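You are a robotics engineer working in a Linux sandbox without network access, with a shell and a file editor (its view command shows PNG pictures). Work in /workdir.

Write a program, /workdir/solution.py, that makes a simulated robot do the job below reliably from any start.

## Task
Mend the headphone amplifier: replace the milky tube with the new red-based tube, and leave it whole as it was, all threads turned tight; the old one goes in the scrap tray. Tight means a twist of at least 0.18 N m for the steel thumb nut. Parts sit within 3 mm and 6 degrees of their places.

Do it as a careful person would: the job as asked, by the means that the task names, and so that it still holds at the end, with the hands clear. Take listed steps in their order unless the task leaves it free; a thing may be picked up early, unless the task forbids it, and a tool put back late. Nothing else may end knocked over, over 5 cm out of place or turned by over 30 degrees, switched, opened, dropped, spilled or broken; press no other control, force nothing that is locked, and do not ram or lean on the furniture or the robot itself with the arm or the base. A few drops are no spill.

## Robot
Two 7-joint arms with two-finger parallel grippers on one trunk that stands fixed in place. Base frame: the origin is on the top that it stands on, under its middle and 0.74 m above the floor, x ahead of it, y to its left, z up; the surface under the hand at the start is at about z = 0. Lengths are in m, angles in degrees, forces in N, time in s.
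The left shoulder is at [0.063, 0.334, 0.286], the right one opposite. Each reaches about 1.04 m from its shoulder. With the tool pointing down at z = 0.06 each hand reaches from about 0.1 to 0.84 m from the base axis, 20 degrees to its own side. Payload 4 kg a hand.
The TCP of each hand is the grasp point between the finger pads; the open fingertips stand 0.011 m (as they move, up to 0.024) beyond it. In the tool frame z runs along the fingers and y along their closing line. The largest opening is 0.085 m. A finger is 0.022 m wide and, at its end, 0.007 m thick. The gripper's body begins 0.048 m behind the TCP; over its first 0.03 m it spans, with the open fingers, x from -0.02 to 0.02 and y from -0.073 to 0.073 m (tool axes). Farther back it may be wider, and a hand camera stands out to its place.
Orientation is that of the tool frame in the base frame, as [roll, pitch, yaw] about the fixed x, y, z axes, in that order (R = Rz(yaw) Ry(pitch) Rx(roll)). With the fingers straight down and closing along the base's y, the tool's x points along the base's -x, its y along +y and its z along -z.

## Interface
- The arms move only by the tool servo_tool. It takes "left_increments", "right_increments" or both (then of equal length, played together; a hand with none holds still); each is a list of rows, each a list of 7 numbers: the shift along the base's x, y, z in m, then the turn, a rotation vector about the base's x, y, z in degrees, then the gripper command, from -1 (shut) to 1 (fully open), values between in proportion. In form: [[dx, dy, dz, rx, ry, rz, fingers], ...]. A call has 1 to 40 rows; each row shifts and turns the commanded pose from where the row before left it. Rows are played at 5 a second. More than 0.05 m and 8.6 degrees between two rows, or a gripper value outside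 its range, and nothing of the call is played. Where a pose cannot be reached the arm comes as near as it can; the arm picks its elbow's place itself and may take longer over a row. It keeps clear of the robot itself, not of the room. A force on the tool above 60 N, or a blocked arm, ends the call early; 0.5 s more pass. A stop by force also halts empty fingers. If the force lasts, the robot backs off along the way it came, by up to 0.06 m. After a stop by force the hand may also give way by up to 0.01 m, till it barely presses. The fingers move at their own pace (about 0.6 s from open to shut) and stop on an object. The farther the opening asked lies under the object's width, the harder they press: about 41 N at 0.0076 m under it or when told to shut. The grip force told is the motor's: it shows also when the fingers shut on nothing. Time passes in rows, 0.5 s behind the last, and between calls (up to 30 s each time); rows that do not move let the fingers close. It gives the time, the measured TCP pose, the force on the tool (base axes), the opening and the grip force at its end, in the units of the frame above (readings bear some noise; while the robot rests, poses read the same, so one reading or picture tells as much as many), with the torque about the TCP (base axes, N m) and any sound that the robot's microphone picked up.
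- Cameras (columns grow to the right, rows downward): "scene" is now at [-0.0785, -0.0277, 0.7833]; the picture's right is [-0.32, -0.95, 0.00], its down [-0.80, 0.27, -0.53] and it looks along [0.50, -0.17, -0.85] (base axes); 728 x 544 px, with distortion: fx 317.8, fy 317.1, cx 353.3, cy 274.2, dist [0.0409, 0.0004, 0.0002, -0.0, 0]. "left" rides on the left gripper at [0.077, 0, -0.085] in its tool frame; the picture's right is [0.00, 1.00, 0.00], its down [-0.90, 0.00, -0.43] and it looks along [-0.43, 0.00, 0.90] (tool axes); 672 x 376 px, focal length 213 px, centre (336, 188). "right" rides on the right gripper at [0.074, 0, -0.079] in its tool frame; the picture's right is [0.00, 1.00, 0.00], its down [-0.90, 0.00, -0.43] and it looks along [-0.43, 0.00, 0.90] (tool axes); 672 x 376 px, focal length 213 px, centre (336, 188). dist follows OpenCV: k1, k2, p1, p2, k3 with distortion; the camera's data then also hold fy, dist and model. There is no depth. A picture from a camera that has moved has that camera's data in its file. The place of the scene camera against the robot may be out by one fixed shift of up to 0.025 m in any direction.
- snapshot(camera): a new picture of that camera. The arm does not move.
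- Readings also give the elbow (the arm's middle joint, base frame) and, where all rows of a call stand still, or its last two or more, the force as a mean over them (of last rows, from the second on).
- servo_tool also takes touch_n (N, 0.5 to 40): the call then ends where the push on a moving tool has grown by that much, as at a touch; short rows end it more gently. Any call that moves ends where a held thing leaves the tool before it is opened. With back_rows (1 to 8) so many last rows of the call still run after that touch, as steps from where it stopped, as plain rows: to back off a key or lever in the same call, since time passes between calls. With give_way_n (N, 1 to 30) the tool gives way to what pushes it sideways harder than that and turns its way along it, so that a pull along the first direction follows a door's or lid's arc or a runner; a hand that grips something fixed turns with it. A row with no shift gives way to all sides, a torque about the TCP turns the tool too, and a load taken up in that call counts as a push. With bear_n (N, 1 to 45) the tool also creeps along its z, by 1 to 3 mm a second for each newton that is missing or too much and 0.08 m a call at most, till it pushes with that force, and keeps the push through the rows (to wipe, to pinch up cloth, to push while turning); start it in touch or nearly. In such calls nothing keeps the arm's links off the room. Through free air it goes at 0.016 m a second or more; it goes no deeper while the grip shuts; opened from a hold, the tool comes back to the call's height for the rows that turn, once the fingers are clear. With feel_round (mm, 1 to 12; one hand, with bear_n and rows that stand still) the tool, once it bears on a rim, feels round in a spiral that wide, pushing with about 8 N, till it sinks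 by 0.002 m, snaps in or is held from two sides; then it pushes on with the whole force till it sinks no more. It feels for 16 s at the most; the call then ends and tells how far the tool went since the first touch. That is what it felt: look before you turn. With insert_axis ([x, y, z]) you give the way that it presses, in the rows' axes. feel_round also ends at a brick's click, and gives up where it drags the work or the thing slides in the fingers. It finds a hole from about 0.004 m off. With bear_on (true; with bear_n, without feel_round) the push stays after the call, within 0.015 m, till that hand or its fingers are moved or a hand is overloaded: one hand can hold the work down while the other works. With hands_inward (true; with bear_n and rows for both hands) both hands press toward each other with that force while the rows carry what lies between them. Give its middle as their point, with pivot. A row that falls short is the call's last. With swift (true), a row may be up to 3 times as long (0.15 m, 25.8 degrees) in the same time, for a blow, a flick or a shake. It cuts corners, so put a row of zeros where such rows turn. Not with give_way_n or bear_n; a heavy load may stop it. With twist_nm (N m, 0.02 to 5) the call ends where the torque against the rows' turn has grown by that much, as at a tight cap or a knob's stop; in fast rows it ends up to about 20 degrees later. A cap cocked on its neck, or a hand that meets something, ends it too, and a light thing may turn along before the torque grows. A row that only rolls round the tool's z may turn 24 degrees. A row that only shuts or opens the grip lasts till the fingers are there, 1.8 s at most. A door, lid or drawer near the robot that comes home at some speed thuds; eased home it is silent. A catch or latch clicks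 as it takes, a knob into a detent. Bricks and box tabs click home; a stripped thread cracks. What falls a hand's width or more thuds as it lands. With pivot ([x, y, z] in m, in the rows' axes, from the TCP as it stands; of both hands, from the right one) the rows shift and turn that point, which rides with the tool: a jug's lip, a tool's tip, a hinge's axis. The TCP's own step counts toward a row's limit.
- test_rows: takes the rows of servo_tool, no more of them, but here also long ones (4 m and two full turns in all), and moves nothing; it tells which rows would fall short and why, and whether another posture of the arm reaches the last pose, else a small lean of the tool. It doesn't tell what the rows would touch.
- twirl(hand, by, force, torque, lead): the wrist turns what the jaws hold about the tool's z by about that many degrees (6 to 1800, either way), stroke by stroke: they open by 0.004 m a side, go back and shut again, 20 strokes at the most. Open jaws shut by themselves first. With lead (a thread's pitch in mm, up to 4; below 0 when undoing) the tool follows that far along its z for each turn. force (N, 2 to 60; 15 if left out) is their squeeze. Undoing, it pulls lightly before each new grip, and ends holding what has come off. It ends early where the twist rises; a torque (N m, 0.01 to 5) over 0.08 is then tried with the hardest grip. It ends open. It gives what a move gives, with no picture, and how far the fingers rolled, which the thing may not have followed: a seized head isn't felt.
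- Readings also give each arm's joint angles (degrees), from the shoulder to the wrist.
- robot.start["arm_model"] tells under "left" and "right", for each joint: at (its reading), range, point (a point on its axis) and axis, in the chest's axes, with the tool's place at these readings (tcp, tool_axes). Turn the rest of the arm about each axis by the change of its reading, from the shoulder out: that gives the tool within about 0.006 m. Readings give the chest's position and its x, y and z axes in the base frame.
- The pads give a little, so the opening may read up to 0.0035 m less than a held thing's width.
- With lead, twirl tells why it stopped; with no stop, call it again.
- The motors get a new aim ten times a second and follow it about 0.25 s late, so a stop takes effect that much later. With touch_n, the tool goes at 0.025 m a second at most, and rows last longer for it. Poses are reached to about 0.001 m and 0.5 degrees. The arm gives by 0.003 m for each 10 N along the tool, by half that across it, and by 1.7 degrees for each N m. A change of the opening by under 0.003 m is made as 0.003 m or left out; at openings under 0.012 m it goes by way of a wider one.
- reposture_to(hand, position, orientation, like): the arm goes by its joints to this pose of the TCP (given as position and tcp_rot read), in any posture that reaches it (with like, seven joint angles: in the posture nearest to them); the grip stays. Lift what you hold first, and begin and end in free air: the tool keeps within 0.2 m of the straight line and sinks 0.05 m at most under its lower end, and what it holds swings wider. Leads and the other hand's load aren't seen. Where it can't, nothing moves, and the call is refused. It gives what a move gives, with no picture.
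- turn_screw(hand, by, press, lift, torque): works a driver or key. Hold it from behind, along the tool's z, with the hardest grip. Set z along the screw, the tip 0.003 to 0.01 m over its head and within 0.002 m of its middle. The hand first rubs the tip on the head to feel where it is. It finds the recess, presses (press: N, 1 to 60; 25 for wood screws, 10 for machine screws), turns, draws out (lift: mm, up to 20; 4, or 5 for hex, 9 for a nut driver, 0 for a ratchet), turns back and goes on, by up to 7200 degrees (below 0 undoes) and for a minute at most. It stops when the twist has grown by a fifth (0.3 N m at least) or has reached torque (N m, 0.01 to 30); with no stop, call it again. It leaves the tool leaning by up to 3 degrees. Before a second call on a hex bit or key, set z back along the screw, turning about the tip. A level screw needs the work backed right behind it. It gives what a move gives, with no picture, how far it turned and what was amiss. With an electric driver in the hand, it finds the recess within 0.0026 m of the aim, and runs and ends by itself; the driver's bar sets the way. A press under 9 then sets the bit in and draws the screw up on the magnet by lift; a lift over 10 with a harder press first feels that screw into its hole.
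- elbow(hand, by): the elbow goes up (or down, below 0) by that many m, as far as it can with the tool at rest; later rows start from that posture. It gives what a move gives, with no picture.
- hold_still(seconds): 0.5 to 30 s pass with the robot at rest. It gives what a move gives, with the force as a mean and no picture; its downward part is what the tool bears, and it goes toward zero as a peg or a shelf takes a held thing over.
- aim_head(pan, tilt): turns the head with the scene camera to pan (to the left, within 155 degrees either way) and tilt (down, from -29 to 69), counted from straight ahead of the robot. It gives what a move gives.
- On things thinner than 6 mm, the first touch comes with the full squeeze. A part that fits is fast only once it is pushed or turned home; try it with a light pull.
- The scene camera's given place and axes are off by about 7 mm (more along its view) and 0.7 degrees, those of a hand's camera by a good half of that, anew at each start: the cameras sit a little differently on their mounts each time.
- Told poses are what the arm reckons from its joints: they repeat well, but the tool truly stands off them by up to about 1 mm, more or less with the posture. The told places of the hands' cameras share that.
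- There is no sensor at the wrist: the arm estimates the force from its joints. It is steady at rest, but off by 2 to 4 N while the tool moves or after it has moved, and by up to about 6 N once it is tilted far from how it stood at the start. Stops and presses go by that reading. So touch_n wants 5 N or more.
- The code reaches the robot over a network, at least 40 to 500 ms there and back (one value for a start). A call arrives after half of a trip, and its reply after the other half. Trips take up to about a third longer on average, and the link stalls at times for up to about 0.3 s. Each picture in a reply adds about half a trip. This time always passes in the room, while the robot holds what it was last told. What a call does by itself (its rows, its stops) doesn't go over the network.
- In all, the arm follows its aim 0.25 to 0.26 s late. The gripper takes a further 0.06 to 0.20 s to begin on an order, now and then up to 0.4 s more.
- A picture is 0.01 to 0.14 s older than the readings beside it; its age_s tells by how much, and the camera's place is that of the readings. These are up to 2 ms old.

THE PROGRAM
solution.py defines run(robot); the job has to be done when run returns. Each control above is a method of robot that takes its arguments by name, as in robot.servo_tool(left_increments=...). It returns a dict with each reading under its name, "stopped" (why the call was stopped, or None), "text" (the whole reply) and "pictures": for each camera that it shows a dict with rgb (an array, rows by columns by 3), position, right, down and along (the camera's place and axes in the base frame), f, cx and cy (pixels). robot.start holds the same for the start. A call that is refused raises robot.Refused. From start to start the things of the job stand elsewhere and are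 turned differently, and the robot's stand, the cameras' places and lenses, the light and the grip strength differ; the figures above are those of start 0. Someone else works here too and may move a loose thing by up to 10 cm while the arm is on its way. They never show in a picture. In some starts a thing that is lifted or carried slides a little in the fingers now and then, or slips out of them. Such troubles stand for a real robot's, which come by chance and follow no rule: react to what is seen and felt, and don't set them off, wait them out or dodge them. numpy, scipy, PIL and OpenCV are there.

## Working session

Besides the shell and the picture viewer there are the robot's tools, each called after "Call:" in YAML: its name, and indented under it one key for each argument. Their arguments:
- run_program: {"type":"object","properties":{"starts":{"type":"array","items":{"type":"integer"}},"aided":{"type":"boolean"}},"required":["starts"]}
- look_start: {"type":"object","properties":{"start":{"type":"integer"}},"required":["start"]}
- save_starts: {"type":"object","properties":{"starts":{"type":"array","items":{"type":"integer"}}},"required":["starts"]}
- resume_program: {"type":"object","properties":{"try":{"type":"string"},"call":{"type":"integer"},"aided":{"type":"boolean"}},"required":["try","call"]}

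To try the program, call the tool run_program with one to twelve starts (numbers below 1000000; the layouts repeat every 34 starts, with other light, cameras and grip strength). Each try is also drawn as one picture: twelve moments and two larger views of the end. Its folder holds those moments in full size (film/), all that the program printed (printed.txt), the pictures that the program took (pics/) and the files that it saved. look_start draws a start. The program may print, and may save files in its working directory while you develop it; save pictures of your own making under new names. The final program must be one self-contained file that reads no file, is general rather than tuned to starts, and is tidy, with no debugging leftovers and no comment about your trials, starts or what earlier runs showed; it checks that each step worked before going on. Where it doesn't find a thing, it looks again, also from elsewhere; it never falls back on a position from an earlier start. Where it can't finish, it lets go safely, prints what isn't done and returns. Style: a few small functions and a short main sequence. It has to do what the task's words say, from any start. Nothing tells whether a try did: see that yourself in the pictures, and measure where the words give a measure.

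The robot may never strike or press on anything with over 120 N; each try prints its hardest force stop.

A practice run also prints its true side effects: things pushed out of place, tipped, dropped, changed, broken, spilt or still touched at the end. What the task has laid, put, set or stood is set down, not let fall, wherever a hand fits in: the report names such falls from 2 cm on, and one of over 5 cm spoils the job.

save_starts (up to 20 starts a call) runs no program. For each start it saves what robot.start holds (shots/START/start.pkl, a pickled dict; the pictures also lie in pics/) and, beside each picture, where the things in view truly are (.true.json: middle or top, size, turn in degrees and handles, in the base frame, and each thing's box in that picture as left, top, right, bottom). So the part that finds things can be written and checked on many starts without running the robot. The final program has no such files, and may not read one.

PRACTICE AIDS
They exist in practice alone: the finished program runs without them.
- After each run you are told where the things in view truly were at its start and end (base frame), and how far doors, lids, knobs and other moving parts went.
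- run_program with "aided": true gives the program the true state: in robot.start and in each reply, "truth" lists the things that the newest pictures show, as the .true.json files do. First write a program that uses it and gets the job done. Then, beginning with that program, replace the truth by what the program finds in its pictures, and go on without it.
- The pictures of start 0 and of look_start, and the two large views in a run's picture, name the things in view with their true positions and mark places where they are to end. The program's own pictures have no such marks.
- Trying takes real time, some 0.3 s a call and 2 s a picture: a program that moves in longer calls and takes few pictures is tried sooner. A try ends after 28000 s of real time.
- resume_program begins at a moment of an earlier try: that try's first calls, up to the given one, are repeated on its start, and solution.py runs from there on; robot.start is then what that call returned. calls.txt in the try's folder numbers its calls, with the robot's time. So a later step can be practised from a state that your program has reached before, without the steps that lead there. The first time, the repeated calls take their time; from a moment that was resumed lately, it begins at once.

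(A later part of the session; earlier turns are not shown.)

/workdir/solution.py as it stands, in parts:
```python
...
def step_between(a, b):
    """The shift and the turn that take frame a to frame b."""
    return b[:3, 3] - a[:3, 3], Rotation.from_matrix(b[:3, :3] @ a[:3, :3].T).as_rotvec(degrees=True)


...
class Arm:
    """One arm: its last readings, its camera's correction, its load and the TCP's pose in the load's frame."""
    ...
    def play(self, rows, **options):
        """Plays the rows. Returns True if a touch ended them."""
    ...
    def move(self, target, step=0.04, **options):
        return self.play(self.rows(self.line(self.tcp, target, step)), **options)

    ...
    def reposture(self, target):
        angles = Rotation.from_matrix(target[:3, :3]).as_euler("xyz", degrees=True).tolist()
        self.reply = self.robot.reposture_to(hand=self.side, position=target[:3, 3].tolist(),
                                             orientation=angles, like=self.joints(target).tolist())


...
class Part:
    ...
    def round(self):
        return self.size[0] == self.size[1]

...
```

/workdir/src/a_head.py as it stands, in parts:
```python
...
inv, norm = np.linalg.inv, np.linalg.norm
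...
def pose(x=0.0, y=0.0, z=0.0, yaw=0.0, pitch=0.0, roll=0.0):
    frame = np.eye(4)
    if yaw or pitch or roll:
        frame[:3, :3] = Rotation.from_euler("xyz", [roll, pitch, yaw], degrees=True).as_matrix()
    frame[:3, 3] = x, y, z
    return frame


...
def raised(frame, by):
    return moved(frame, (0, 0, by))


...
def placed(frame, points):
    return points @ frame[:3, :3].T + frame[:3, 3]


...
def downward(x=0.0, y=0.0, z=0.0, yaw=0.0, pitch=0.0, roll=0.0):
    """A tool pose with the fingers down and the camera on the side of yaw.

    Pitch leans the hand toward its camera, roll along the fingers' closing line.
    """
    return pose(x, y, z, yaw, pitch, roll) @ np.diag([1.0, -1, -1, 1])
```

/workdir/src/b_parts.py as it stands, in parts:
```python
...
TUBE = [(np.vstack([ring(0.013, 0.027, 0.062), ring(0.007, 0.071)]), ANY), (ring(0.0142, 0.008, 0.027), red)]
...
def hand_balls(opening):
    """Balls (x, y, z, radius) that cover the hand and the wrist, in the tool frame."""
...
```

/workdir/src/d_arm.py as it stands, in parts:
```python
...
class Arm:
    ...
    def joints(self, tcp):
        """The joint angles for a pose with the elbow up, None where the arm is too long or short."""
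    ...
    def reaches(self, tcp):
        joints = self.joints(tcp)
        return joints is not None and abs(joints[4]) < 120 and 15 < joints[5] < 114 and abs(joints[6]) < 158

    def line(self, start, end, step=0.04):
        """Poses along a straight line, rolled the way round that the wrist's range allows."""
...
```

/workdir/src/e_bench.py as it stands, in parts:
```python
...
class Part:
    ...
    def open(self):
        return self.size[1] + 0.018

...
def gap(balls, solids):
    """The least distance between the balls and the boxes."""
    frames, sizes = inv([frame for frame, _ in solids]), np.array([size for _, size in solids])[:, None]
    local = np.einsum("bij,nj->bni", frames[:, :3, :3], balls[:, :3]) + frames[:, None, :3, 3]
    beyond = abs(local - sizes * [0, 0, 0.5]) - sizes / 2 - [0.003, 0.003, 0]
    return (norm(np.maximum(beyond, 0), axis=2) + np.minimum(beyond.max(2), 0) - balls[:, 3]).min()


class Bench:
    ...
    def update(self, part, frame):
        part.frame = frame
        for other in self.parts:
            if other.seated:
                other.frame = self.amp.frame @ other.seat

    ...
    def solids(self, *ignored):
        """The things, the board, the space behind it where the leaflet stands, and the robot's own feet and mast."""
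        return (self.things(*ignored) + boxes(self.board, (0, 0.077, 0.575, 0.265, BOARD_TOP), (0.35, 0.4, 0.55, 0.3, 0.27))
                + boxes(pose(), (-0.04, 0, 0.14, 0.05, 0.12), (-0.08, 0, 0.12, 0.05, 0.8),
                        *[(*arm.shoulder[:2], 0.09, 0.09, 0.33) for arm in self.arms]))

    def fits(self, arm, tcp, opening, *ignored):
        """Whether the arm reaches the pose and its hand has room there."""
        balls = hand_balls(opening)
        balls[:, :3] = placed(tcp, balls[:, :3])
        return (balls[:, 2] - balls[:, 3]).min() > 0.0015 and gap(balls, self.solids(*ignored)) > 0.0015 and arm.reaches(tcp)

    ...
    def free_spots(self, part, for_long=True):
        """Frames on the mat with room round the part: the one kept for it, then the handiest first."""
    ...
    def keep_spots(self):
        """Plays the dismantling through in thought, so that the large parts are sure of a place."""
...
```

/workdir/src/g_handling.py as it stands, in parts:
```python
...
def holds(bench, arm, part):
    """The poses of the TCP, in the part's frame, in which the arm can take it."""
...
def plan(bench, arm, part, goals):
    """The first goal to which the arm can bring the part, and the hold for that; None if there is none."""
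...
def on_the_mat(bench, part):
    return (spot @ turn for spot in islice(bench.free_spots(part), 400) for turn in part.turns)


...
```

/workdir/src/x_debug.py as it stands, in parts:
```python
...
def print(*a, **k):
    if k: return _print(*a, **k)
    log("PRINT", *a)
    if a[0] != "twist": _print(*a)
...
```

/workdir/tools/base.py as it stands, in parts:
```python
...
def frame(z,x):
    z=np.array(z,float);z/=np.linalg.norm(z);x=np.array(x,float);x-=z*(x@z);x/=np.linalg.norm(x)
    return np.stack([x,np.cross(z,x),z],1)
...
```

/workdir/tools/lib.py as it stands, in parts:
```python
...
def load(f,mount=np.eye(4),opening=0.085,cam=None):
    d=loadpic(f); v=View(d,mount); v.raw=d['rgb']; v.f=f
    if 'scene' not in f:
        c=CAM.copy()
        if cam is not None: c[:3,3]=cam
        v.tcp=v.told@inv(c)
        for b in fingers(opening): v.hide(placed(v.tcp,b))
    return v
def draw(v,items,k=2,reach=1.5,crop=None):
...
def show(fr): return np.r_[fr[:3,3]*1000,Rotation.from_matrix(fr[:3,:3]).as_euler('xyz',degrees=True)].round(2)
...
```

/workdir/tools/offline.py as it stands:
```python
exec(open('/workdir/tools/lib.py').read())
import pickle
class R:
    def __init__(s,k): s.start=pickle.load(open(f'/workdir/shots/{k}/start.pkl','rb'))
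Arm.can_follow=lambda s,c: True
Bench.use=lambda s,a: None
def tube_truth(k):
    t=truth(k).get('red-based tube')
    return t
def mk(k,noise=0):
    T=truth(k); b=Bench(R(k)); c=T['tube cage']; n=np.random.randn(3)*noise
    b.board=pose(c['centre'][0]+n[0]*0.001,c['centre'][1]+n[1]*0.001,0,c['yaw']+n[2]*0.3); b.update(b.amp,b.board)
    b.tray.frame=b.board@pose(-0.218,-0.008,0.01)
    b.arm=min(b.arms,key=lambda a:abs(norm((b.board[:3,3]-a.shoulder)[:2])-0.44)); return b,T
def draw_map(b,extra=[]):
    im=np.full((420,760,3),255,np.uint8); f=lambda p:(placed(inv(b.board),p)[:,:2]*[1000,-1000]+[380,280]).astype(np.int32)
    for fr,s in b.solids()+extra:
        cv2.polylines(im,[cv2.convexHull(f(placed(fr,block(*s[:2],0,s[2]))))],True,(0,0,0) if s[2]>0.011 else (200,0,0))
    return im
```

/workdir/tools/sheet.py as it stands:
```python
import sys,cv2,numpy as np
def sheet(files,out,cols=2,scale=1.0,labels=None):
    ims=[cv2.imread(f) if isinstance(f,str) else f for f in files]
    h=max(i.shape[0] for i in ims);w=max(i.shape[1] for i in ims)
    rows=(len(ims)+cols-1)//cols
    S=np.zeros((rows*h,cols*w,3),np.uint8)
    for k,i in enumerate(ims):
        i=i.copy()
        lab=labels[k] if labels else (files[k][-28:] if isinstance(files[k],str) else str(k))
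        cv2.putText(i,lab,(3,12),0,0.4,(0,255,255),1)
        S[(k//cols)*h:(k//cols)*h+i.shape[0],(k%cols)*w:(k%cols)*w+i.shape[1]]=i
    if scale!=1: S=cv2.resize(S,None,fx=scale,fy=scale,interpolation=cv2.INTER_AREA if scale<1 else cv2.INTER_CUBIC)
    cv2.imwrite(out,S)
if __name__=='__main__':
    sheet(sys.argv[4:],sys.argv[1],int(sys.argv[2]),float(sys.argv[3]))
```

View /workdir/start0/pics/000_scene.png

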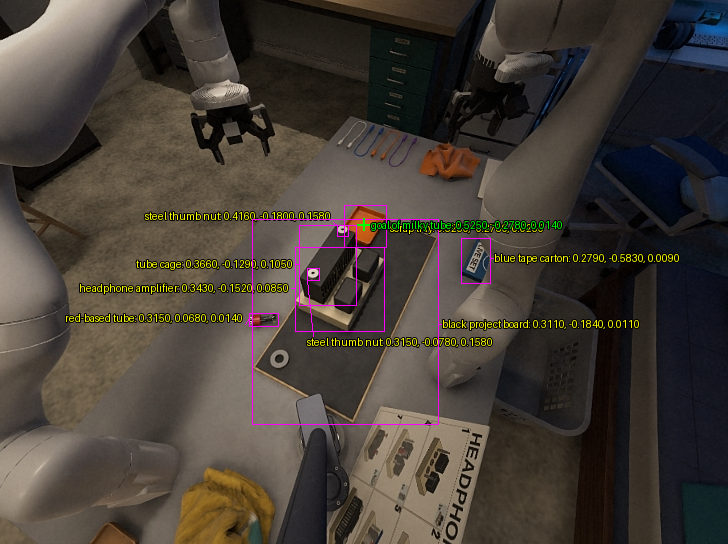

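```bash
cd /workdir && cat > /tmp/u1.py <<'EOF'
exec(open('/workdir/tools/offline.py').read())
import warnings; warnings.simplefilter('ignore')
b,T=mk(0); b.board=pose(0.3656,-0.1294,0,134.8); b.update(b.amp,b.board); b.keep_spots()
print({p.name:show(inv(b.board)@s) for p,s in b.spots.items()})
b.new.frame=b.board@pose(-0.1976,0.1396,0.01)
for p,s in zip((*b.nuts,b.cage),(pose(-.15,.09,.01),pose(-.25,.18,.01),pose(.17,.05,.01,90))):
    p.seated=False; p.frame=b.board@s
b.update(b.amp,b.board@pose(0.0012,-0.0005,0,0.4))
arm=b.arm
print([show(h) for h in holds(b,arm,b.bar)])
for t in b.bar.turns:
    tcp=b.bar.frame@t@downward(z=b.bar.grip)
    balls=hand_balls(b.bar.open); balls[:,:3]=placed(tcp,balls[:,:3])
    print(arm.reaches(tcp),arm.joints(tcp),gap(balls,b.solids(b.bar)))
g=list(islice(b.free_spots(b.bar),400)); print(len(g),[show(inv(b.board)@x)[[0,1,5]] for x in g[:20]])
print(plan(b,arm,b.bar,on_the_mat(b,b.bar)))
cv2.imwrite('/tmp/map.png',draw_map(b,[(x,b.bar.size) for x in g[:3]]))
EOF
python3 /tmp/u1.py
```

```text
{'cage': array([170.,  50.,  10.,   0.,   0.,  90.]), 'new tube': array([-200.,  140.,   10.,    0.,    0.,    0.]), 'shield': array([250.,  60.,  10.,   0.,   0.,   0.])}
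[array([  0.,   0.,  25., 180.,   0.,   0.]), array([  0.,   0.,  25., 180.,   0., 180.])]
True [ 33.4726  18.5677   0.     113.9054  -0.      47.5269 101.7274] 0.005897600000000017
True [ 33.4726  18.5677   0.     113.9054  -0.      47.5269 -78.2726] 0.005897600000000017
280 [array([-80., 140.,   0.]), array([-130.,  190.,    0.]), array([-70., 140.,   0.]), array([-80., 150.,   0.]), array([-120.,  190.,    0.]), array([-60., 140.,   0.]), array([-70., 150.,   0.]), array([-50., 140.,   0.]), array([-80., 160.,   0.]), array([-110.,  190.,    0.]), array([-60., 150.,   0.]), array([-40., 140.,   0.]), array([-70., 160.,   0.]), array([-80., 170.,   0.]), array([-50., 150.,   0.]), array([-100.,  190.,    0.]), array([-30., 140.,   0.]), array([-60., 160.,   0.]), array([-20., 140.,   0.]), array([-40., 150.,   0.])]
None
```

```bash
cd /workdir && cat > /tmp/u2.py <<'EOF'
exec(open('/workdir/tools/offline.py').read())
import warnings; warnings.simplefilter('ignore')
rows=[]
for k in (0,1,2):
    b,T=mk(k); arm=b.arm; row=[]
    print(k,arm.side,placed(inv(b.board),arm.shoulder))
    for part in (b.cage,b.bar,b.shield):
        im=draw_map(b)
        for spot in b.free_spots(part):
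            hands=[spot@t@downward(z=part.grip) for t in part.turns]
            ok=any(b.fits(arm,t,part.open,part) and arm.reaches(raised(t,0.22+part.grip-t[2,3]-0.04)) for t in hands)
            l=inv(b.board)@spot; c=(l[:2,3]*[1000,-1000]+[380,280]).astype(int); d=(l[:2,0]*[3,-3]).astype(int)
            cv2.line(im,tuple((c-d).tolist()),tuple((c+d).tolist()),(0,160,0) if ok else (200,200,255),1)
        row.append(im[40:380,50:720])
    rows.append(np.hstack(row))
cv2.imwrite('/tmp/map.png',np.vstack(rows))
EOF
python3 /tmp/u2.py
```

```text
0 right [0.0743 0.3586 0.2859]
1 left [-0.4299 -0.1231  0.2856]
2 right [ 0.5801 -0.1729  0.2858]
```

View /tmp/map.png

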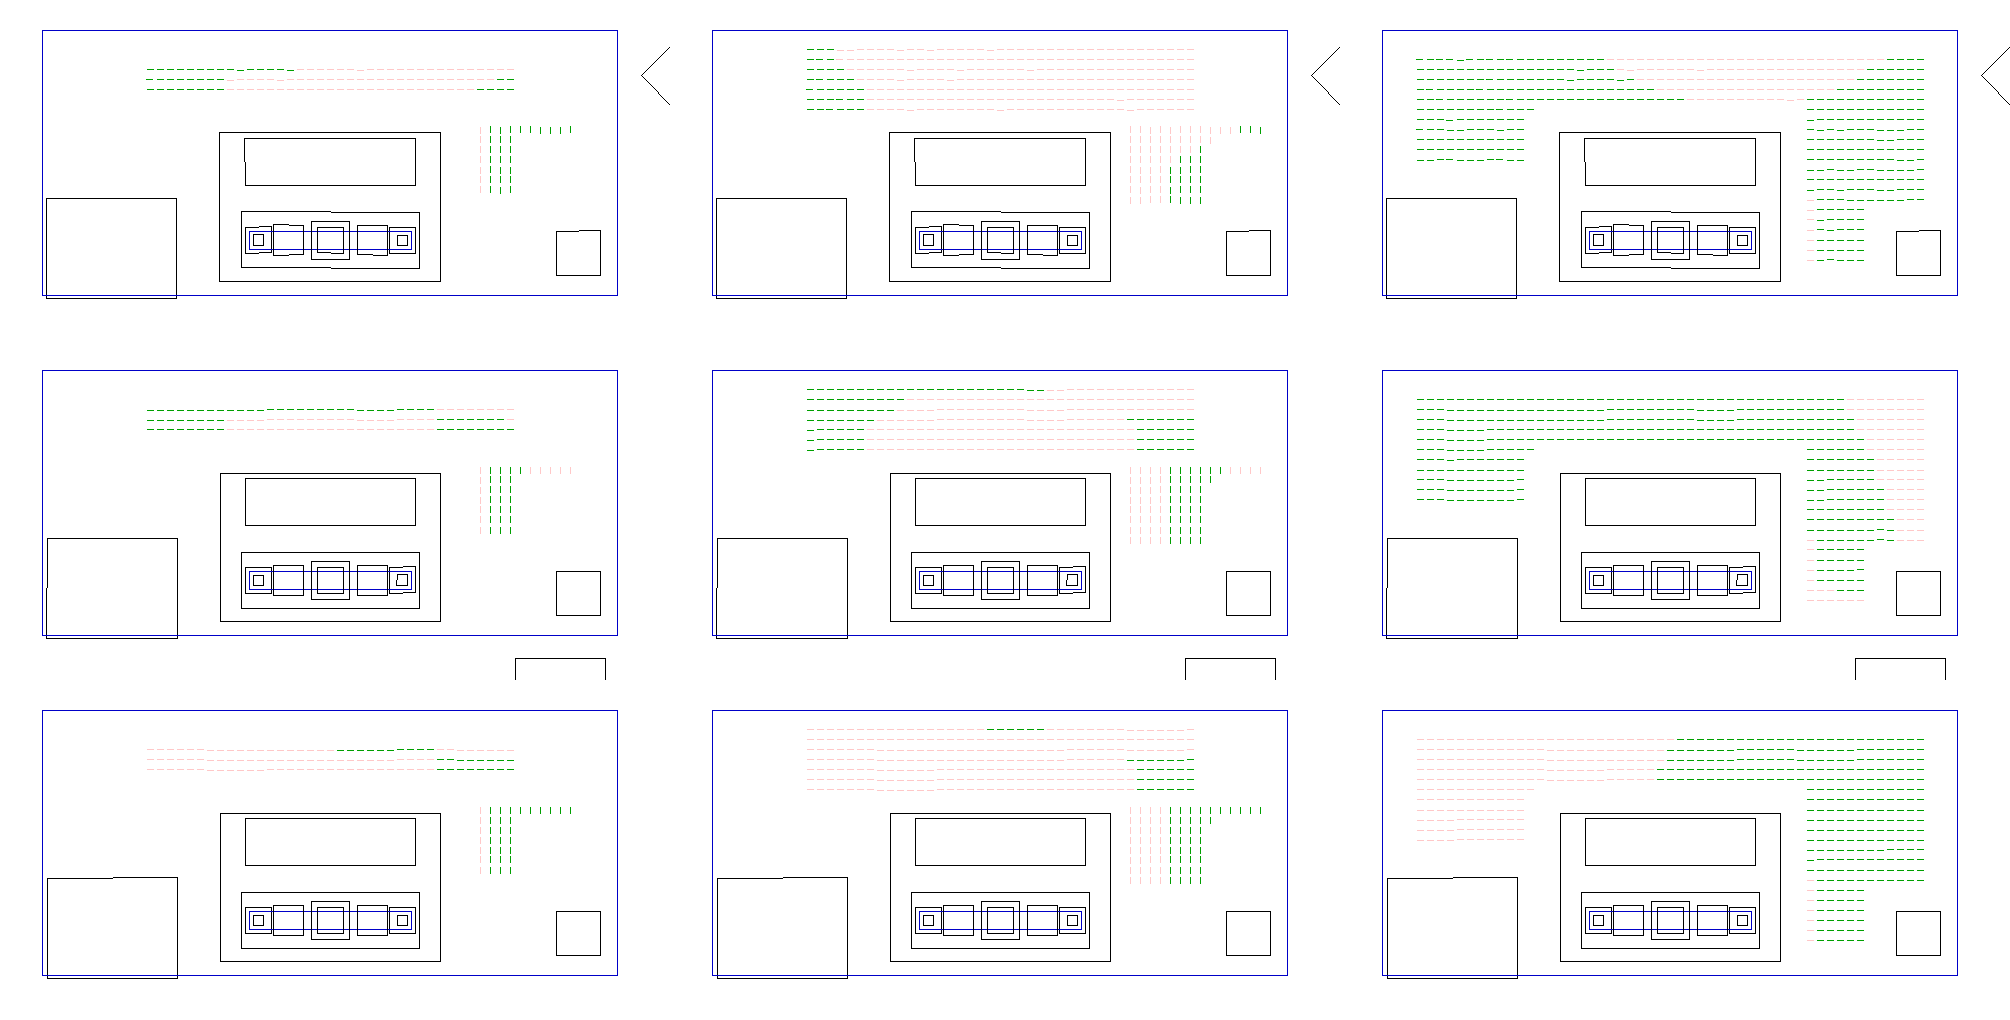

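```bash
cd /workdir && grep -l twirl runs/*/solution.py; for r in $(grep -l twirl runs/*/calls.txt); do echo $r; grep -i twirl $r | cut -c1-200 | head -6; done; ls runs | tr '\n' ' ' | cut -c1-900
```

```text
runs/005_start0/solution.py
runs/005_start0/calls.txt
8 69.7 s twirl
10 140.4 s twirl
12 211.5 s twirl
14 291.7 s twirl
28 304.9 s twirl
003_start3 004_start0 005_start0 006_start0 007_start0 008_start0 009_start0 010_start17 011_start17 012_start0 013_start0 014_start0 015_start0 016_start0 017_start0 018_start0 019_start0 020_start0 021_start0 021_start1 021_start11 021_start14 021_start15 021_start18 021_start2 021_start3 021_start30 021_start5 021_start8 021_start9 022_start0 023_start0 024_start0 
```

```bash
cd /workdir && grep -n twirl runs/005_start0/solution.py; cut -c1-420 runs/005_start0/printed.txt | head -60; for r in 018 019 020; do echo == $r; tail -32 runs/${r}_start0/solution.py; done | cut -c1-200
```

```text
66:            r=a.call('twirl',by=-720,lead=-1.5,force=20,torque=0.6)
 t 2.0 p [0.3148, -0.0783, 0.25] [180.0, 0.1, -135.0] F [-0.1, 1.7, -0.2] T [-0.31, -0.15, 0.09] w 0.0852 0.0 q7 79.5 []
still t 3.4 p [0.315, -0.0785, 0.2501] [-180.0, -0.1, -135.2] F [-0.3, 1.7, -0.4] T [-0.29, -0.18, 0.04] w 0.0852 0.2 q7 79.8 []
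still t 4.6 p [0.315, -0.0785, 0.2502] [-180.0, -0.1, -135.2] F [-0.2, 1.8, -0.4] T [-0.3, -0.16, 0.04] w 0.0852 0.1 q7 79.8 []
 t 6.0 p [0.3151, -0.0784, 0.2201] [180.0, -0.1, -134.7] F [-1.1, 2.3, 1.1] T [-0.55, -0.24, -0.09] w 0.0452 0.1 q7 79.4 []
 t 7.5 p [0.3145, -0.0776, 0.177] [179.8, 0.3, -135.3] F [0.7, 0.8, -0.4] T [-0.19, 0.1, 0.02] w 0.0452 0.0 q7 79.4 []
 fix t 8.8 p [0.3154, -0.0781, 0.1786] [-180.0, -0.1, -134.7] F [-0.4, 1.6, 0.4] T [-0.37, -0.07, 0.01] w 0.0452 0.0 q7 79.4 []
    {'name': 'steel thumb nut', 'centre': [0.416, -0.18, 0.158], 'size': [0.026, 0.026, 0.015], 'yaw': 135.0, 'tilt': 0, 'foot_top_z': [0.151, 0.166]}
    {'name': 'steel thumb nut', 'centre': [0.315, -0.078, 0.158], 'size': [0.026, 0.026, 0.015], 'yaw': 135.0, 'tilt': 0, 'foot_top_z': [0.151, 0.166]}
twirl t 69.7 p [0.3144, -0.0782, 0.1815] [179.7, 0.1, 44.9] F [0.2, 1.6, 0.9] T [-0.43, -0.01, 0.03] w 0.0388 0.1 q7 -89.7 ['fingers rolled: -720.0', 'strokes: 5']
    {'name': 'steel thumb nut', 'centre': [0.416, -0.18, 0.158], 'size': [0.026, 0.026, 0.015], 'yaw': 135.0, 'tilt': 0, 'foot_top_z': [0.151, 0.166]}
    {'name': 'steel thumb nut', 'centre': [0.315, -0.078, 0.16], 'size': [0.026, 0.026, 0.015], 'yaw': 134.0, 'tilt': 0, 'foot_top_z': [0.153, 0.168]}
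twirl t 140.4 p [0.3139, -0.078, 0.1842] [178.9, 0.3, 45.4] F [0.0, 1.3, -0.5] T [-0.18, 0.01, -0.16] w 0.0388 0.1 q7 -90.6 ['fingers rolled: -720.0', 'strokes: 6']
    {'name': 'steel thumb nut', 'centre': [0.416, -0.18, 0.158], 'size': [0.026, 0.026, 0.015], 'yaw': 135.0, 'tilt': 0, 'foot_top_z': [0.151, 0.166]}
    {'name': 'steel thumb nut', 'centre': [0.315, -0.078, 0.162], 'size': [0.026, 0.026, 0.015], 'yaw': 135.0, 'tilt': 0, 'foot_top_z': [0.155, 0.17]}
twirl t 211.5 p [0.3138, -0.0781, 0.1872] [178.5, 0.1, 45.5] F [-1.6, 1.1, -1.1] T [-0.36, -0.23, 0.02] w 0.0388 0.1 q7 -91.2 ['fingers rolled: -720.0', 'strokes: 6']
    {'name': 'steel thumb nut', 'centre': [0.416, -0.18, 0.158], 'size': [0.026, 0.026, 0.015], 'yaw': 135.0, 'tilt': 0, 'foot_top_z': [0.151, 0.166]}
    {'name': 'steel thumb nut', 'centre': [0.315, -0.078, 0.164], 'size': [0.026, 0.026, 0.015], 'yaw': 132.0, 'tilt': 0, 'foot_top_z': [0.157, 0.172]}
twirl t 291.7 p [0.314, -0.0782, 0.1898] [180.0, 1.4, 154.2] F [-0.1, 0.5, -0.8] T [-0.18, -0.12, -0.01] w 0.0388 0.1 q7 -175.7 ['fingers rolled: -650.0', 'strokes: 6']
    {'name': 'steel thumb nut', 'centre': [0.416, -0.18, 0.158], 'size': [0.026, 0.026, 0.015], 'yaw': 135.0, 'tilt': 0, 'foot_top_z': [0.151, 0.166]}
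    {'name': 'steel thumb nut', 'centre': [0.314, -0.078, 0.164], 'size': [0.026, 0.026, 0.015], 'yaw': -115.0, 'tilt': 0, 'foot_top_z': [0.157, 0.172]}
 t 293.3 p [0.3137, -0.0782, 0.2202] [180.0, 1.4, 154.2] F [-0.9, 1.5, 0.1] T [-0.34, -0.24, -0.09] w 0.0 32.5 q7 -175.3 []
    {'name': 'steel thumb nut', 'centre': [0.416, -0.18, 0.158], 'size': [0.026, 0.026, 0.015], 'yaw': 135.0, 'tilt': 0, 'foot_top_z': [0.151, 0.166]}
    {'name': 'steel thumb nut', 'centre': [0.314, -0.078, 0.164], 'size': [0.026, 0.026, 0.015], 'yaw': -115.0, 'tilt': 0, 'foot_top_z': [0.157, 0.172]}
 t 295.1 p [0.2839, -0.0873, 0.2173] [-179.8, 1.0, 170.2] F [-0.3, 2.2, 0.4] T [-0.39, -0.02, 0.02] w 0.0 32.7 q7 -175.1 ["left hand out of reach, approached as far as the arm can: row 3 (row 3: the arm would meet the robot's body; short by 0.014 m and 7.0 degrees)"]
 t 296.0 p [0.2837, -0.0873, 0.2176] [-179.8, 0.9, 170.2] F [-0.2, 2.4, 0.3] T [-0.41, 0.01, 0.0] w 0.0 32.8 q7 -175.1 ["left hand out of reach, approached as far as the arm can: row 1 (row 1: the arm would meet the robot's body; short by 0.028 m and 8.0 degrees)"]
 t 296.9 p [0.2837, -0.0873, 0.2175] [-179.8, 0.9, 170.2] F [-0.3, 2.4, 0.4] T [-0.4, 0.0, 0.01] w 0.0 32.9 q7 -175.1 ["left hand out of reach, approached as far as the arm can: row 1 (row 1: the arm would meet the robot's body; short by 0.031 m and 8.0 degrees)"]
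grip t 298.2 p [0.2837, -0.0873, 0.2175] [-179.8, 0.9, 170.7] F [-0.4, 1.6, 0.1] T [-0.28, -0.02, -0.01] w 0.0456 0.0 q7 -175.6 []
    {'name': 'steel thumb nut', 'centre': [0.416, -0.18, 0.158], 'size': [0.026, 0.026, 0.015], 'yaw': 135.0, 'tilt': 0, 'foot_top_z': [0.151, 0.166]}
    {'name': 'steel thumb nut', 'centre': [0.314, -0.078, 0.164], 'size': [0.026, 0.026, 0.015], 'yaw': -115.0, 'tilt': 0, 'foot_top_z': [0.157, 0.172]}
 t 299.4 p [0.2836, -0.0873, 0.2175] [-179.8, 0.9, 170.7] F [-0.4, 1.4, 0.2] T [-0.27, -0.01, -0.01] w 0.0456 0.1 q7 -175.6 ['left hand out of reach, approached as far as the arm can: row 1 (row 1: joint 7 at its end (1 is at the shoulder); short by 0.015 m and 8.0 degrees)']
 t 300.4 p [0.2911, -0.0898, 0.2168] [-179.8, 1.0, 173.0] F [-0.1, 1.3, 0.1] T [-0.26, -0.05, -0.03] w 0.0456 0.1 q7 -175.2 ['left hand out of reach, approached as far as the arm can: row 1 (row 1: joint 6, 7 at its end (1 is at the shoulder); short by 0.015 m and 5.0 degrees)']
 t 301.3 p [0.292, -0.0903, 0.2172] [-179.7, 1.0, 173.5] F [-0.4, 1.6, 0.1] T [-0.3, 0.0, -0.05] w 0.0456 0.1 q7 -175.7 ['left hand out of reach, approached as far as the arm can: row 1 (row 1: joint 6, 7 at its end (1 is at the shoulder); short by 0.022 m and 7.0 degrees)']
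 fix t 302.2 p [0.2935, -0.0893, 0.216] [-179.7, 1.0, 173.5] F [-0.1, 1.6, -0.4] T [-0.28, -0.02, -0.02] w 0.0456 0.0 q7 -175.4 ['left hand out of reach, approached as far as the arm can: row 1 (row 1: joint 6, 7 at its end (1 is at the shoulder); short by 0.022 m and 7.0 degrees)']
    {'name': 'steel thumb nut', 'centre': [0.416, -0.18, 0.158], 'size': [0.026, 0.026, 0.015], 'yaw': 135.0, 'tilt': 0, 'foot_top_z': [0.151, 0.166]}
    {'name': 'steel thumb nut', 'centre': [0.314, -0.078, 0.164], 'size': [0.026, 0.026, 0.015], 'yaw': -115.0, 'tilt': 0, 'foot_top_z': [0.157, 0.172]}
twirl t 304.9 p [0.2934, -0.0893, 0.2159] [-179.7, 1.0, 173.5] F [-0.2, 1.7, -0.4] T [-0.29, -0.02, -0.02] w 0.0 32.9 q7 -175.4 ['fingers rolled: 0.0', 'strokes: 0', 'stopped: the jaws are shut, and hold nothing']
    {'name': 'steel thumb nut', 'centre': [0.416, -0.18, 0.158], 'size': [0.026, 0.026, 0.015], 'yaw': 135.0, 'tilt': 0, 'foot_top_z': [0.151, 0.166]}
    {'name': 'steel thumb nut', 'centre': [0.314, -0.078, 0.164], 'size': [0.026, 0.026, 0.015], 'yaw': -115.0, 'tilt': 0, 'foot_top_z': [0.157, 0.172]}
 t 306.6 p [0.2939, -0.0876, 0.2355] [-179.2, 1.4, 173.5] F [-0.9, 2.1, -0.6] T [-0.36, -0.17, -0.21] w 0.0 32.3 q7 -175.4 ['left hand out of reach, approached as far as the arm can: row 3 (row 3: joint 6, 7 at its end (1 is at the shoulder); short by 0.011 m and 0.0 degrees)']
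    {'name': 'steel thumb nut', 'centre': [0.416, -0.18, 0.158], 'size': [0.026, 0.026, 0.015], 'yaw': 135.0, 'tilt': 0, 'foot_top_z': [0.151, 0.166]}
    {'name': 'steel thumb nut', 'centre': [0.314, -0.078, 0.164], 'size': [0.026, 0.026, 0.015], 'yaw': -115.0, 'tilt': 0, 'foot_top_z': [0.157, 0.172]}
 t 307.8 p [0.2938, -0.0876, 0.2353] [-179.2, 1.4, 173.5] F [-0.9, 2.3, -0.6] T [-0.39, -0.17, -0.23] w 0.0 32.8 q7 -175.4 ['left hand out of reach, approached as far as the arm can: row 1 (row 1: joint 6, 7 at its end (1 is at the shoulder); short by 0.034 m and 7.0 degrees)']
 t 308.6 p [0.2946, -0.088, 0.2331] [-179.2, 1.3, 173.5] F [-0.7, 1.4, -0.2] T [-0.26, -0.13, -0.08] w 0.0 33.1 q7 -175.4 ['left hand out of reach, approached as far as the arm can: row 1 (row 1: joint 6, 7 at its end (1 is at the shoulder); short by 0.037 m and 6.0 degrees)']
 t 309.5 p [0.2958, -0.088, 0.2311] [-179.2, 1.4, 173.5] F [-0.2, 1.0, 0.1] T [-0.21, -0.09, -0.09] w 0.0 32.7 q7 -175.4 ['left hand out of reach, approached as far as the arm can: row 1 (row 1: joint 6, 7 at its end (1 is at the shoulder); short by 0.038 m and 6.0 degrees)']
grip t 310.8 p [0.2963, -0.0879, 0.2314] [-178.7, 1.3, 173.5] F [-0.8, 1.5, 0.0] T [-0.25, -0.12, -0.06] w 0.0452 0.0 q7 -175.2 []
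    {'name': 'steel thumb nut', 'centre': [0.416, -0.18, 0.158], 'size': [0.026, 0.026, 0.015], 'yaw': 135.0, 'tilt': 0, 'foot_top_z': [0.151, 0.166]}
    {'name': 'steel thumb nut', 'centre': [0.314, -0.078, 0.164], 'size': [0.026, 0.026, 0.015], 'yaw': -115.0, 'tilt': 0, 'foot_top_z': [0.157, 0.172]}
 t 312.0 p [0.2971, -0.0885, 0.2312] [-178.7, 1.3, 173.5] F [0.2, 1.4, -0.3] T [-0.26, 0.01, -0.05] w 0.0452 0.0 q7 -175.3 ['left hand out of reach, approached as far as the arm can: row 1 (row 1: joint 6, 7 at its end (1 is at the shoulder); short by 0.034 m and 7.0 degrees)']
 t 312.9 p [0.2973, -0.0875, 0.2302] [-178.7, 1.3, 174.0] F [0.0, 1.6, 0.0] T [-0.37, -0.04, -0.06] w 0.0452 0.1 q7 -175.5 ['left hand out of reach, approached as far as the arm can: row 1 (row 1: joint 6, 7 at its end (1 is at the shoulder); short by 0.011 m and 7.0 degrees)']
    {'name': 'tube cage', 'centre': [0.365, -0.129, 0.105], 'size': [0.178, 0.056, 0.092], 'yaw': 135.0, 'tilt': 0, 'foot_top_z': [0.059, 0.151]}
    {'name': 'steel thumb nut', 'centre': [0.416, -0.18, 0.158], 'size': [0.026, 0.026, 0.015], 'yaw': 135.0, 'tilt': 0, 'foot_top_z': [0.151, 0.166]}
    {'name': 'steel thumb nut', 'centre': [0.314, -0.078, 0.164], 'size': [0.026, 0.026, 0.015], 'yaw': -115.0, 'tilt': 0, 'foot_top_z': [0.157, 0.172]}
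== 018
    s=1 if h=='left' else -1
    d=np.array(p)-0.3095*R[:,2]-[0.06,0.33*s,0.286]; n=np.linalg.norm(d); a,b=0.4208,0.3144
    if not .243<n<.734: return None
    az=np.arctan2(d[1],d[0]); q2=np.arccos(d[2]/n)-np.arccos((a*a+n*n-b*b)/(2*a*n)); q4=np.arccos((n*n-a*a-b*b)/(2*a*b))
    w=Rot.from_matrix(Rot.from_euler('ZY',[az,q2+q4]).as_matrix().T@R@np.diag([-1,-1,1])).as_euler('ZYZ')
    return np.degrees([-s*az,q2,0,q4,s*w[0],w[1],s*w[2]])
Z=np.array([0,0,1.])
def run(robot):
    a=Arm(robot,'left',gv(0.018))
    sh=a.show; a.show=lambda t='':None
    def nut(tag):
        r=robot.snapshot(camera='left'); n=[t for t in r['truth'] if 'nut' in t['name']]
        n=min(n,key=lambda t:np.linalg.norm(np.array(t['centre'])-a.p)) if n else {}
        print('  ',tag,a.r['time_s'],(Rz(-135)@(a.p-O)*1000).round(1),'F',a.F,'Tz',a.r['left_ft_torque'][2],'w',a.w,'q7',a.r['left_joint angles'][6],n.get('centre'),n.get('yaw'),n.get('tilt'),n.get('f
    def fine(p,n=3):
        for k in range(n):
            e=(p-a.p)*[1,1,0]
            if np.linalg.norm(e)<0.0003: break
            a.by(e)
    nut('start')
    for d in [(0.002,0),(-0.002,0),(0,-0.001),(0,0.003),(0,0)]:
        a.go(a.cp*[1,1,0]+[0,0,0.195]);a.go(L(0.072+d[0],d[1],0.195),down(195)); a.go(L(0.072+d[0],d[1],0.189)); fine(L(0.072+d[0],d[1],0))
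        a.by([0,0,-0.012],step=0.003,touch_n=6); nut(f'touch {d}')
        a.servo([[0]*6+[a.g]]*3,bear_n=8,feel_round=4); nut('felt')
    for k in range(16):
        a.turn(-180,dz=-0.0005,twist_nm=0.4); nut(f'stroke {k}')
        if a.r['stopped']: break
        if k==0: a.by([0,0,0.006]); nut('pull'); a.by([0,0,-0.006])
        a.grip(0.04); a.turn(180); a.grip(0.018)
    for k in range(10):
        a.turn(-4); nut('more')
    a.grip(0.04); nut('open')
== 019
    sh=a.show; a.show=lambda t='':None
    def nut(tag):
        r=robot.snapshot(camera='left'); n=[t for t in r['truth'] if 'nut' in t['name']]
        n=min(n,key=lambda t:np.linalg.norm(np.array(t['centre'])-a.p)) if n else {}
        print('  ',tag,a.r['time_s'],(Rz(-135)@(a.p-O)*1000).round(1),'F',a.F,'Tz',a.r['left_ft_torque'][2],'w',a.w,'q7',a.r['left_joint angles'][6],n.get('centre'),n.get('yaw'),n.get('tilt'),n.get('f
    def fine(p,n=3):
        for k in range(n):
            e=(p-a.p)*[1,1,0]
            if np.linalg.norm(e)<0.0003: break
            a.by(e)
    a.go(a.cp*[1,1,0]+[0,0,0.195]);a.go(L(0.072,0,0.195),down(195)); a.go(L(0.072,0,0.188))
    ok=[]
    for dx in np.arange(-1.2,1.3,0.6):
      for dy in np.arange(-0.6,2.5,0.6):
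        a.go(L(0.072+dx/1000,dy/1000,0.188)); p0=Rz(-135)@(a.p-O)*1000
        a.go(L(0.072+dx/1000,dy/1000,0.180),step=0.004); p=Rz(-135)@(a.p-O)*1000
        print('peck',round(dx,1),round(dy,1),p0.round(1),p.round(1),a.F)
        if p[2]<183.6: ok.append(p)
        a.by([0,0,0.008])
    c=np.mean(ok,0)/1000; print(c); nut('mapped')
    for k in range(8):
        a.go(L(c[0],c[1],0.187)); fine(L(c[0],c[1],0)); a.by([0,0,-0.008],step=0.004); nut('try')
        if a.p[2]<0.1836: break
    else: return
    for k in range(16):
        a.turn(-180,dz=-0.0005,twist_nm=0.4); nut(f'stroke {k}')
        if a.r['stopped']: break
        if k==0: a.by([0,0,0.007]); nut('pull'); a.by([0,0,-0.0035])
        a.grip(0.04); a.turn(180); a.grip(0.018)
    for k in range(10):
        a.turn(-4); nut('more')
    a.grip(0.04); nut('open')
== 020
O=np.array([0.3655,-0.129,0]); Y=135
L=lambda x,y,z: O+Rz(Y)@np.array([x,y,z])
def frame(z,x):
    z=np.array(z,float);z/=np.linalg.norm(z);x=np.array(x,float);x-=z*(x@z);x/=np.linalg.norm(x)
    return np.stack([x,np.cross(z,x),z],1)
def ik(h,p,R):
    s=1 if h=='left' else -1
    d=np.array(p)-0.3095*R[:,2]-[0.06,0.33*s,0.286]; n=np.linalg.norm(d); a,b=0.4208,0.3144
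    if not .243<n<.734: return None
    az=np.arctan2(d[1],d[0]); q2=np.arccos(d[2]/n)-np.arccos((a*a+n*n-b*b)/(2*a*n)); q4=np.arccos((n*n-a*a-b*b)/(2*a*b))
    w=Rot.from_matrix(Rot.from_euler('ZY',[az,q2+q4]).as_matrix().T@R@np.diag([-1,-1,1])).as_euler('ZYZ')
    return np.degrees([-s*az,q2,0,q4,s*w[0],w[1],s*w[2]])
Z=np.array([0,0,1.])
def run(robot):
    a=Arm(robot,'left',gv(0.04))
    sh=a.show; a.show=lambda t='':None
    def nut(tag):
        r=robot.snapshot(camera='left'); n=[t for t in r['truth'] if 'nut' in t['name']]
        n=min(n,key=lambda t:np.linalg.norm(np.array(t['centre'])-a.p)) if n else {}
        print('  ',tag,a.r['time_s'],(Rz(-135)@(a.p-O)*1000).round(1),'ez',round((a.p-a.cp)[2]*1000,1),'F',a.F,'Tz',a.r['left_ft_torque'][2],'w',a.w,a.r['left_finger_force'],'q7',a.r['left_joint angle
    a.go(L(0.0722,0.001,0.180)); a.turn(140); a.grip(0.018); nut('start')
    for k in range(7):
        if k<4:
            a.turn(-180,dz=-0.0005); nut(f'stroke {k}')
        else:
            for j in range(12):
                a.turn(-15); nut(f'part {k} {j}')
        a.grip(0.04); nut('open'); a.turn(180); a.grip(0.018); nut('shut')
    a.grip(0)
    for j in range(12):
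        a.turn(-5); nut(f'hard {j}')
    a.grip(0.04); nut('open')
```

```bash
cd /workdir && ls runs/024_start0/pics | grep png | tr '\n' ' '; cat > /tmp/u3.py <<'EOF'
exec(open('/workdir/tools/lib.py').read())
M=pose(0.003,-0.0011,-0.0164,0.6,0,-0.6); B=pose(0.3656,-0.1294,0,134.8)
ims=[]
for n in (102,106):
    v=load(f'/workdir/runs/024_start0/pics/{n:03d}_right.png',M,0.044,(0.074,0,-0.079))
    fr=B@pose(-0.199,0.140,0.01)
    print(show(v.tcp), show(v.told))
    ims.append(draw(v,[],5,crop=(placed(fr,np.array([0,0,0.03])),50)))
    ims.append(draw(v,[(TUBE,fr)],5,crop=(placed(fr,np.array([0,0,0.03])),50)))
cv2.imwrite('/tmp/o.png',np.hstack(ims))
EOF
python3 /tmp/u3.py
```

```text
000_left.png 000_right.png 000_scene.png 005_left.png 006_right.png 008_scene.png 012_right.png 015_right.png 018_right.png 020_right.png 024_right.png 031_right.png 039_right.png 044_right.png 064_right.png 070_right.png 077_right.png 082_right.png 102_right.png 106_right.png 110_right.png 116_right.png 250_right.png 254_right.png 379_right.png 384_right.png [ 377.21 -366.79  220.49 -179.72    0.23   -6.52] [ 451.   -375.6   299.2   154.31    0.28  -96.52]
[ 418.4  -397.29  220.21  179.95   -0.15  113.42] [ 389.   -329.6   299.4   154.69   -0.05   23.42]
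```

View /tmp/o.png

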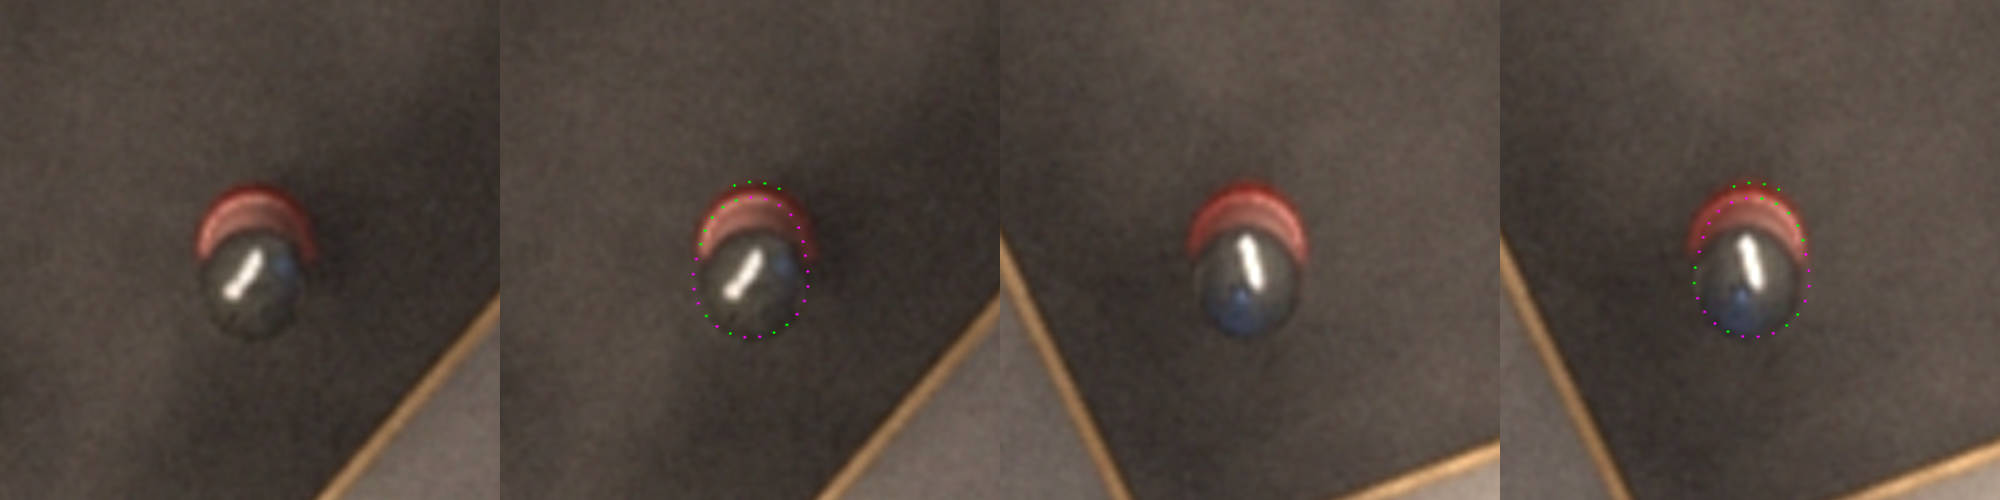

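```bash
cd /workdir && for r in 008_start0 009_start0 011_start17 012_start0 013_start0 014_start0 015_start0 016_start0 017_start0 018_start0; do echo $r $(ls runs/$r/pics | grep png | sed 's/.png//' | tr '\n' ' ' | cut -c1-260); done; cat tools/sheet.py
```

```text
008_start0 174_left 176_left 178_left 180_left 183_left 190_left 192_left 194_left 196_left 199_left 201_left 205_left 207_left 209_left
009_start0 215_left 218_left 220_left 226_left 229_left 231_left 233_left 238_left 244_left 247_left 249_left 253_left 255_left 264_left 266_left 271_left 274_left 278_left 280_left
011_start17 000_left 000_right 000_scene
012_start0 283_left 286_left 288_left 293_left 296_left 298_left 300_left 302_left 304_left
013_start0 293_left 295_left 297_left 299_left 301_left 303_left 305_left 308_left 310_left 312_left 315_left 317_left 319_left 321_left 323_left 325_left 328_left 344_left
014_start0 334_left 339_left 344_left 349_left 354_left 360_left 365_left 370_left 375_left 381_left 386_left
015_start0 175_left 180_left 186_left 191_left 196_left 201_left 207_left 212_left 217_left 223_left 228_left 233_left 238_left 241_left 261_left 263_left 266_left 269_left 274_left 279_left 284_left 290_left 295_left 300_left 305_left 311_left 316_left 321_left 326_left
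016_start0 175_left 179_left 182_left 184_left 193_left 201_left 210_left 218_left 227_left 230_left 235_left 241_left 247_left 252_left 258_left 263_left 265_left 267_left 269_left 271_left 273_left 275_left 277_left 279_left 281_left 284_left 286_left 288_left 290_left
017_start0 175_left 179_left 182_left 185_left 187_left 196_left 205_left 213_left 219_left 228_left 231_left 237_left 242_left 247_left 253_left 258_left 264_left 269_left 275_left 280_left 285_left 291_left 296_left 302_left 307_left 312_left 314_left 317_left 319_left
018_start0 188_left 189_left 197_left 200_left 208_left 211_left 216_left 218_left 227_left 229_left 234_left 237_left 239_left 241_left 247_left 253_left 258_left 264_left 269_left 274_left 280_left 285_left 291_left 296_left 301_left 307_left 312_left 317_left 323_left
import sys,cv2,numpy as np
def sheet(files,out,cols=2,scale=1.0,labels=None):
    ims=[cv2.imread(f) if isinstance(f,str) else f for f in files]
    h=max(i.shape[0] for i in ims);w=max(i.shape[1] for i in ims)
    rows=(len(ims)+cols-1)//cols
    S=np.zeros((rows*h,cols*w,3),np.uint8)
    for k,i in enumerate(ims):
        i=i.copy()
        lab=labels[k] if labels else (files[k][-28:] if isinstance(files[k],str) else str(k))
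        cv2.putText(i,lab,(3,12),0,0.4,(0,255,255),1)
        S[(k//cols)*h:(k//cols)*h+i.shape[0],(k%cols)*w:(k%cols)*w+i.shape[1]]=i
    if scale!=1: S=cv2.resize(S,None,fx=scale,fy=scale,interpolation=cv2.INTER_AREA if scale<1 else cv2.INTER_CUBIC)
    cv2.imwrite(out,S)
if __name__=='__main__':
    sheet(sys.argv[4:],sys.argv[1],int(sys.argv[2]),float(sys.argv[3]))
```

```bash
cd /workdir && cat src/[a-d]_*.py > solution.py && cat >> solution.py <<'EOF'

def run(robot):
    np.set_printoptions(precision=1, suppress=True, linewidth=200)
    rng=np.random.default_rng(0)
    a=Arm(robot,"right")
    a.reposture(downward(0.42,-0.3,0.34,0))
    for name,gain,pad in (("g1",1,0),("g.6",0.6,0),("g1pad",1,2),("g.7pad",0.7,2)):
        for k in range(3):
            t=downward(0.42+rng.uniform(-.04,.04),-0.3+rng.uniform(-.04,.04),0.3+rng.uniform(-.02,.02),rng.uniform(-40,40))
            a.move(t); out=[]; t0=a.reply["time_s"]
            for j in range(5):
                s,r=step_between(a.tcp,t); out.append(" ".join(f"{v:.1f}" for v in np.r_[s*1000,r]))
                a.play([[*(gain*s).round(4),*(gain*r).round(1)]]+[[0]*6]*pad)
            print(name,round(a.reply["time_s"]-t0,1)," | ".join(out))
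    p=a.tcp; a.move(raised(p,0.03)); 
    for j in range(4):
        print("rest",step_between(a.tcp,raised(p,0.03))[0]*1000); a.play([[0]*6])
EOF
```

```text
(no output)
```

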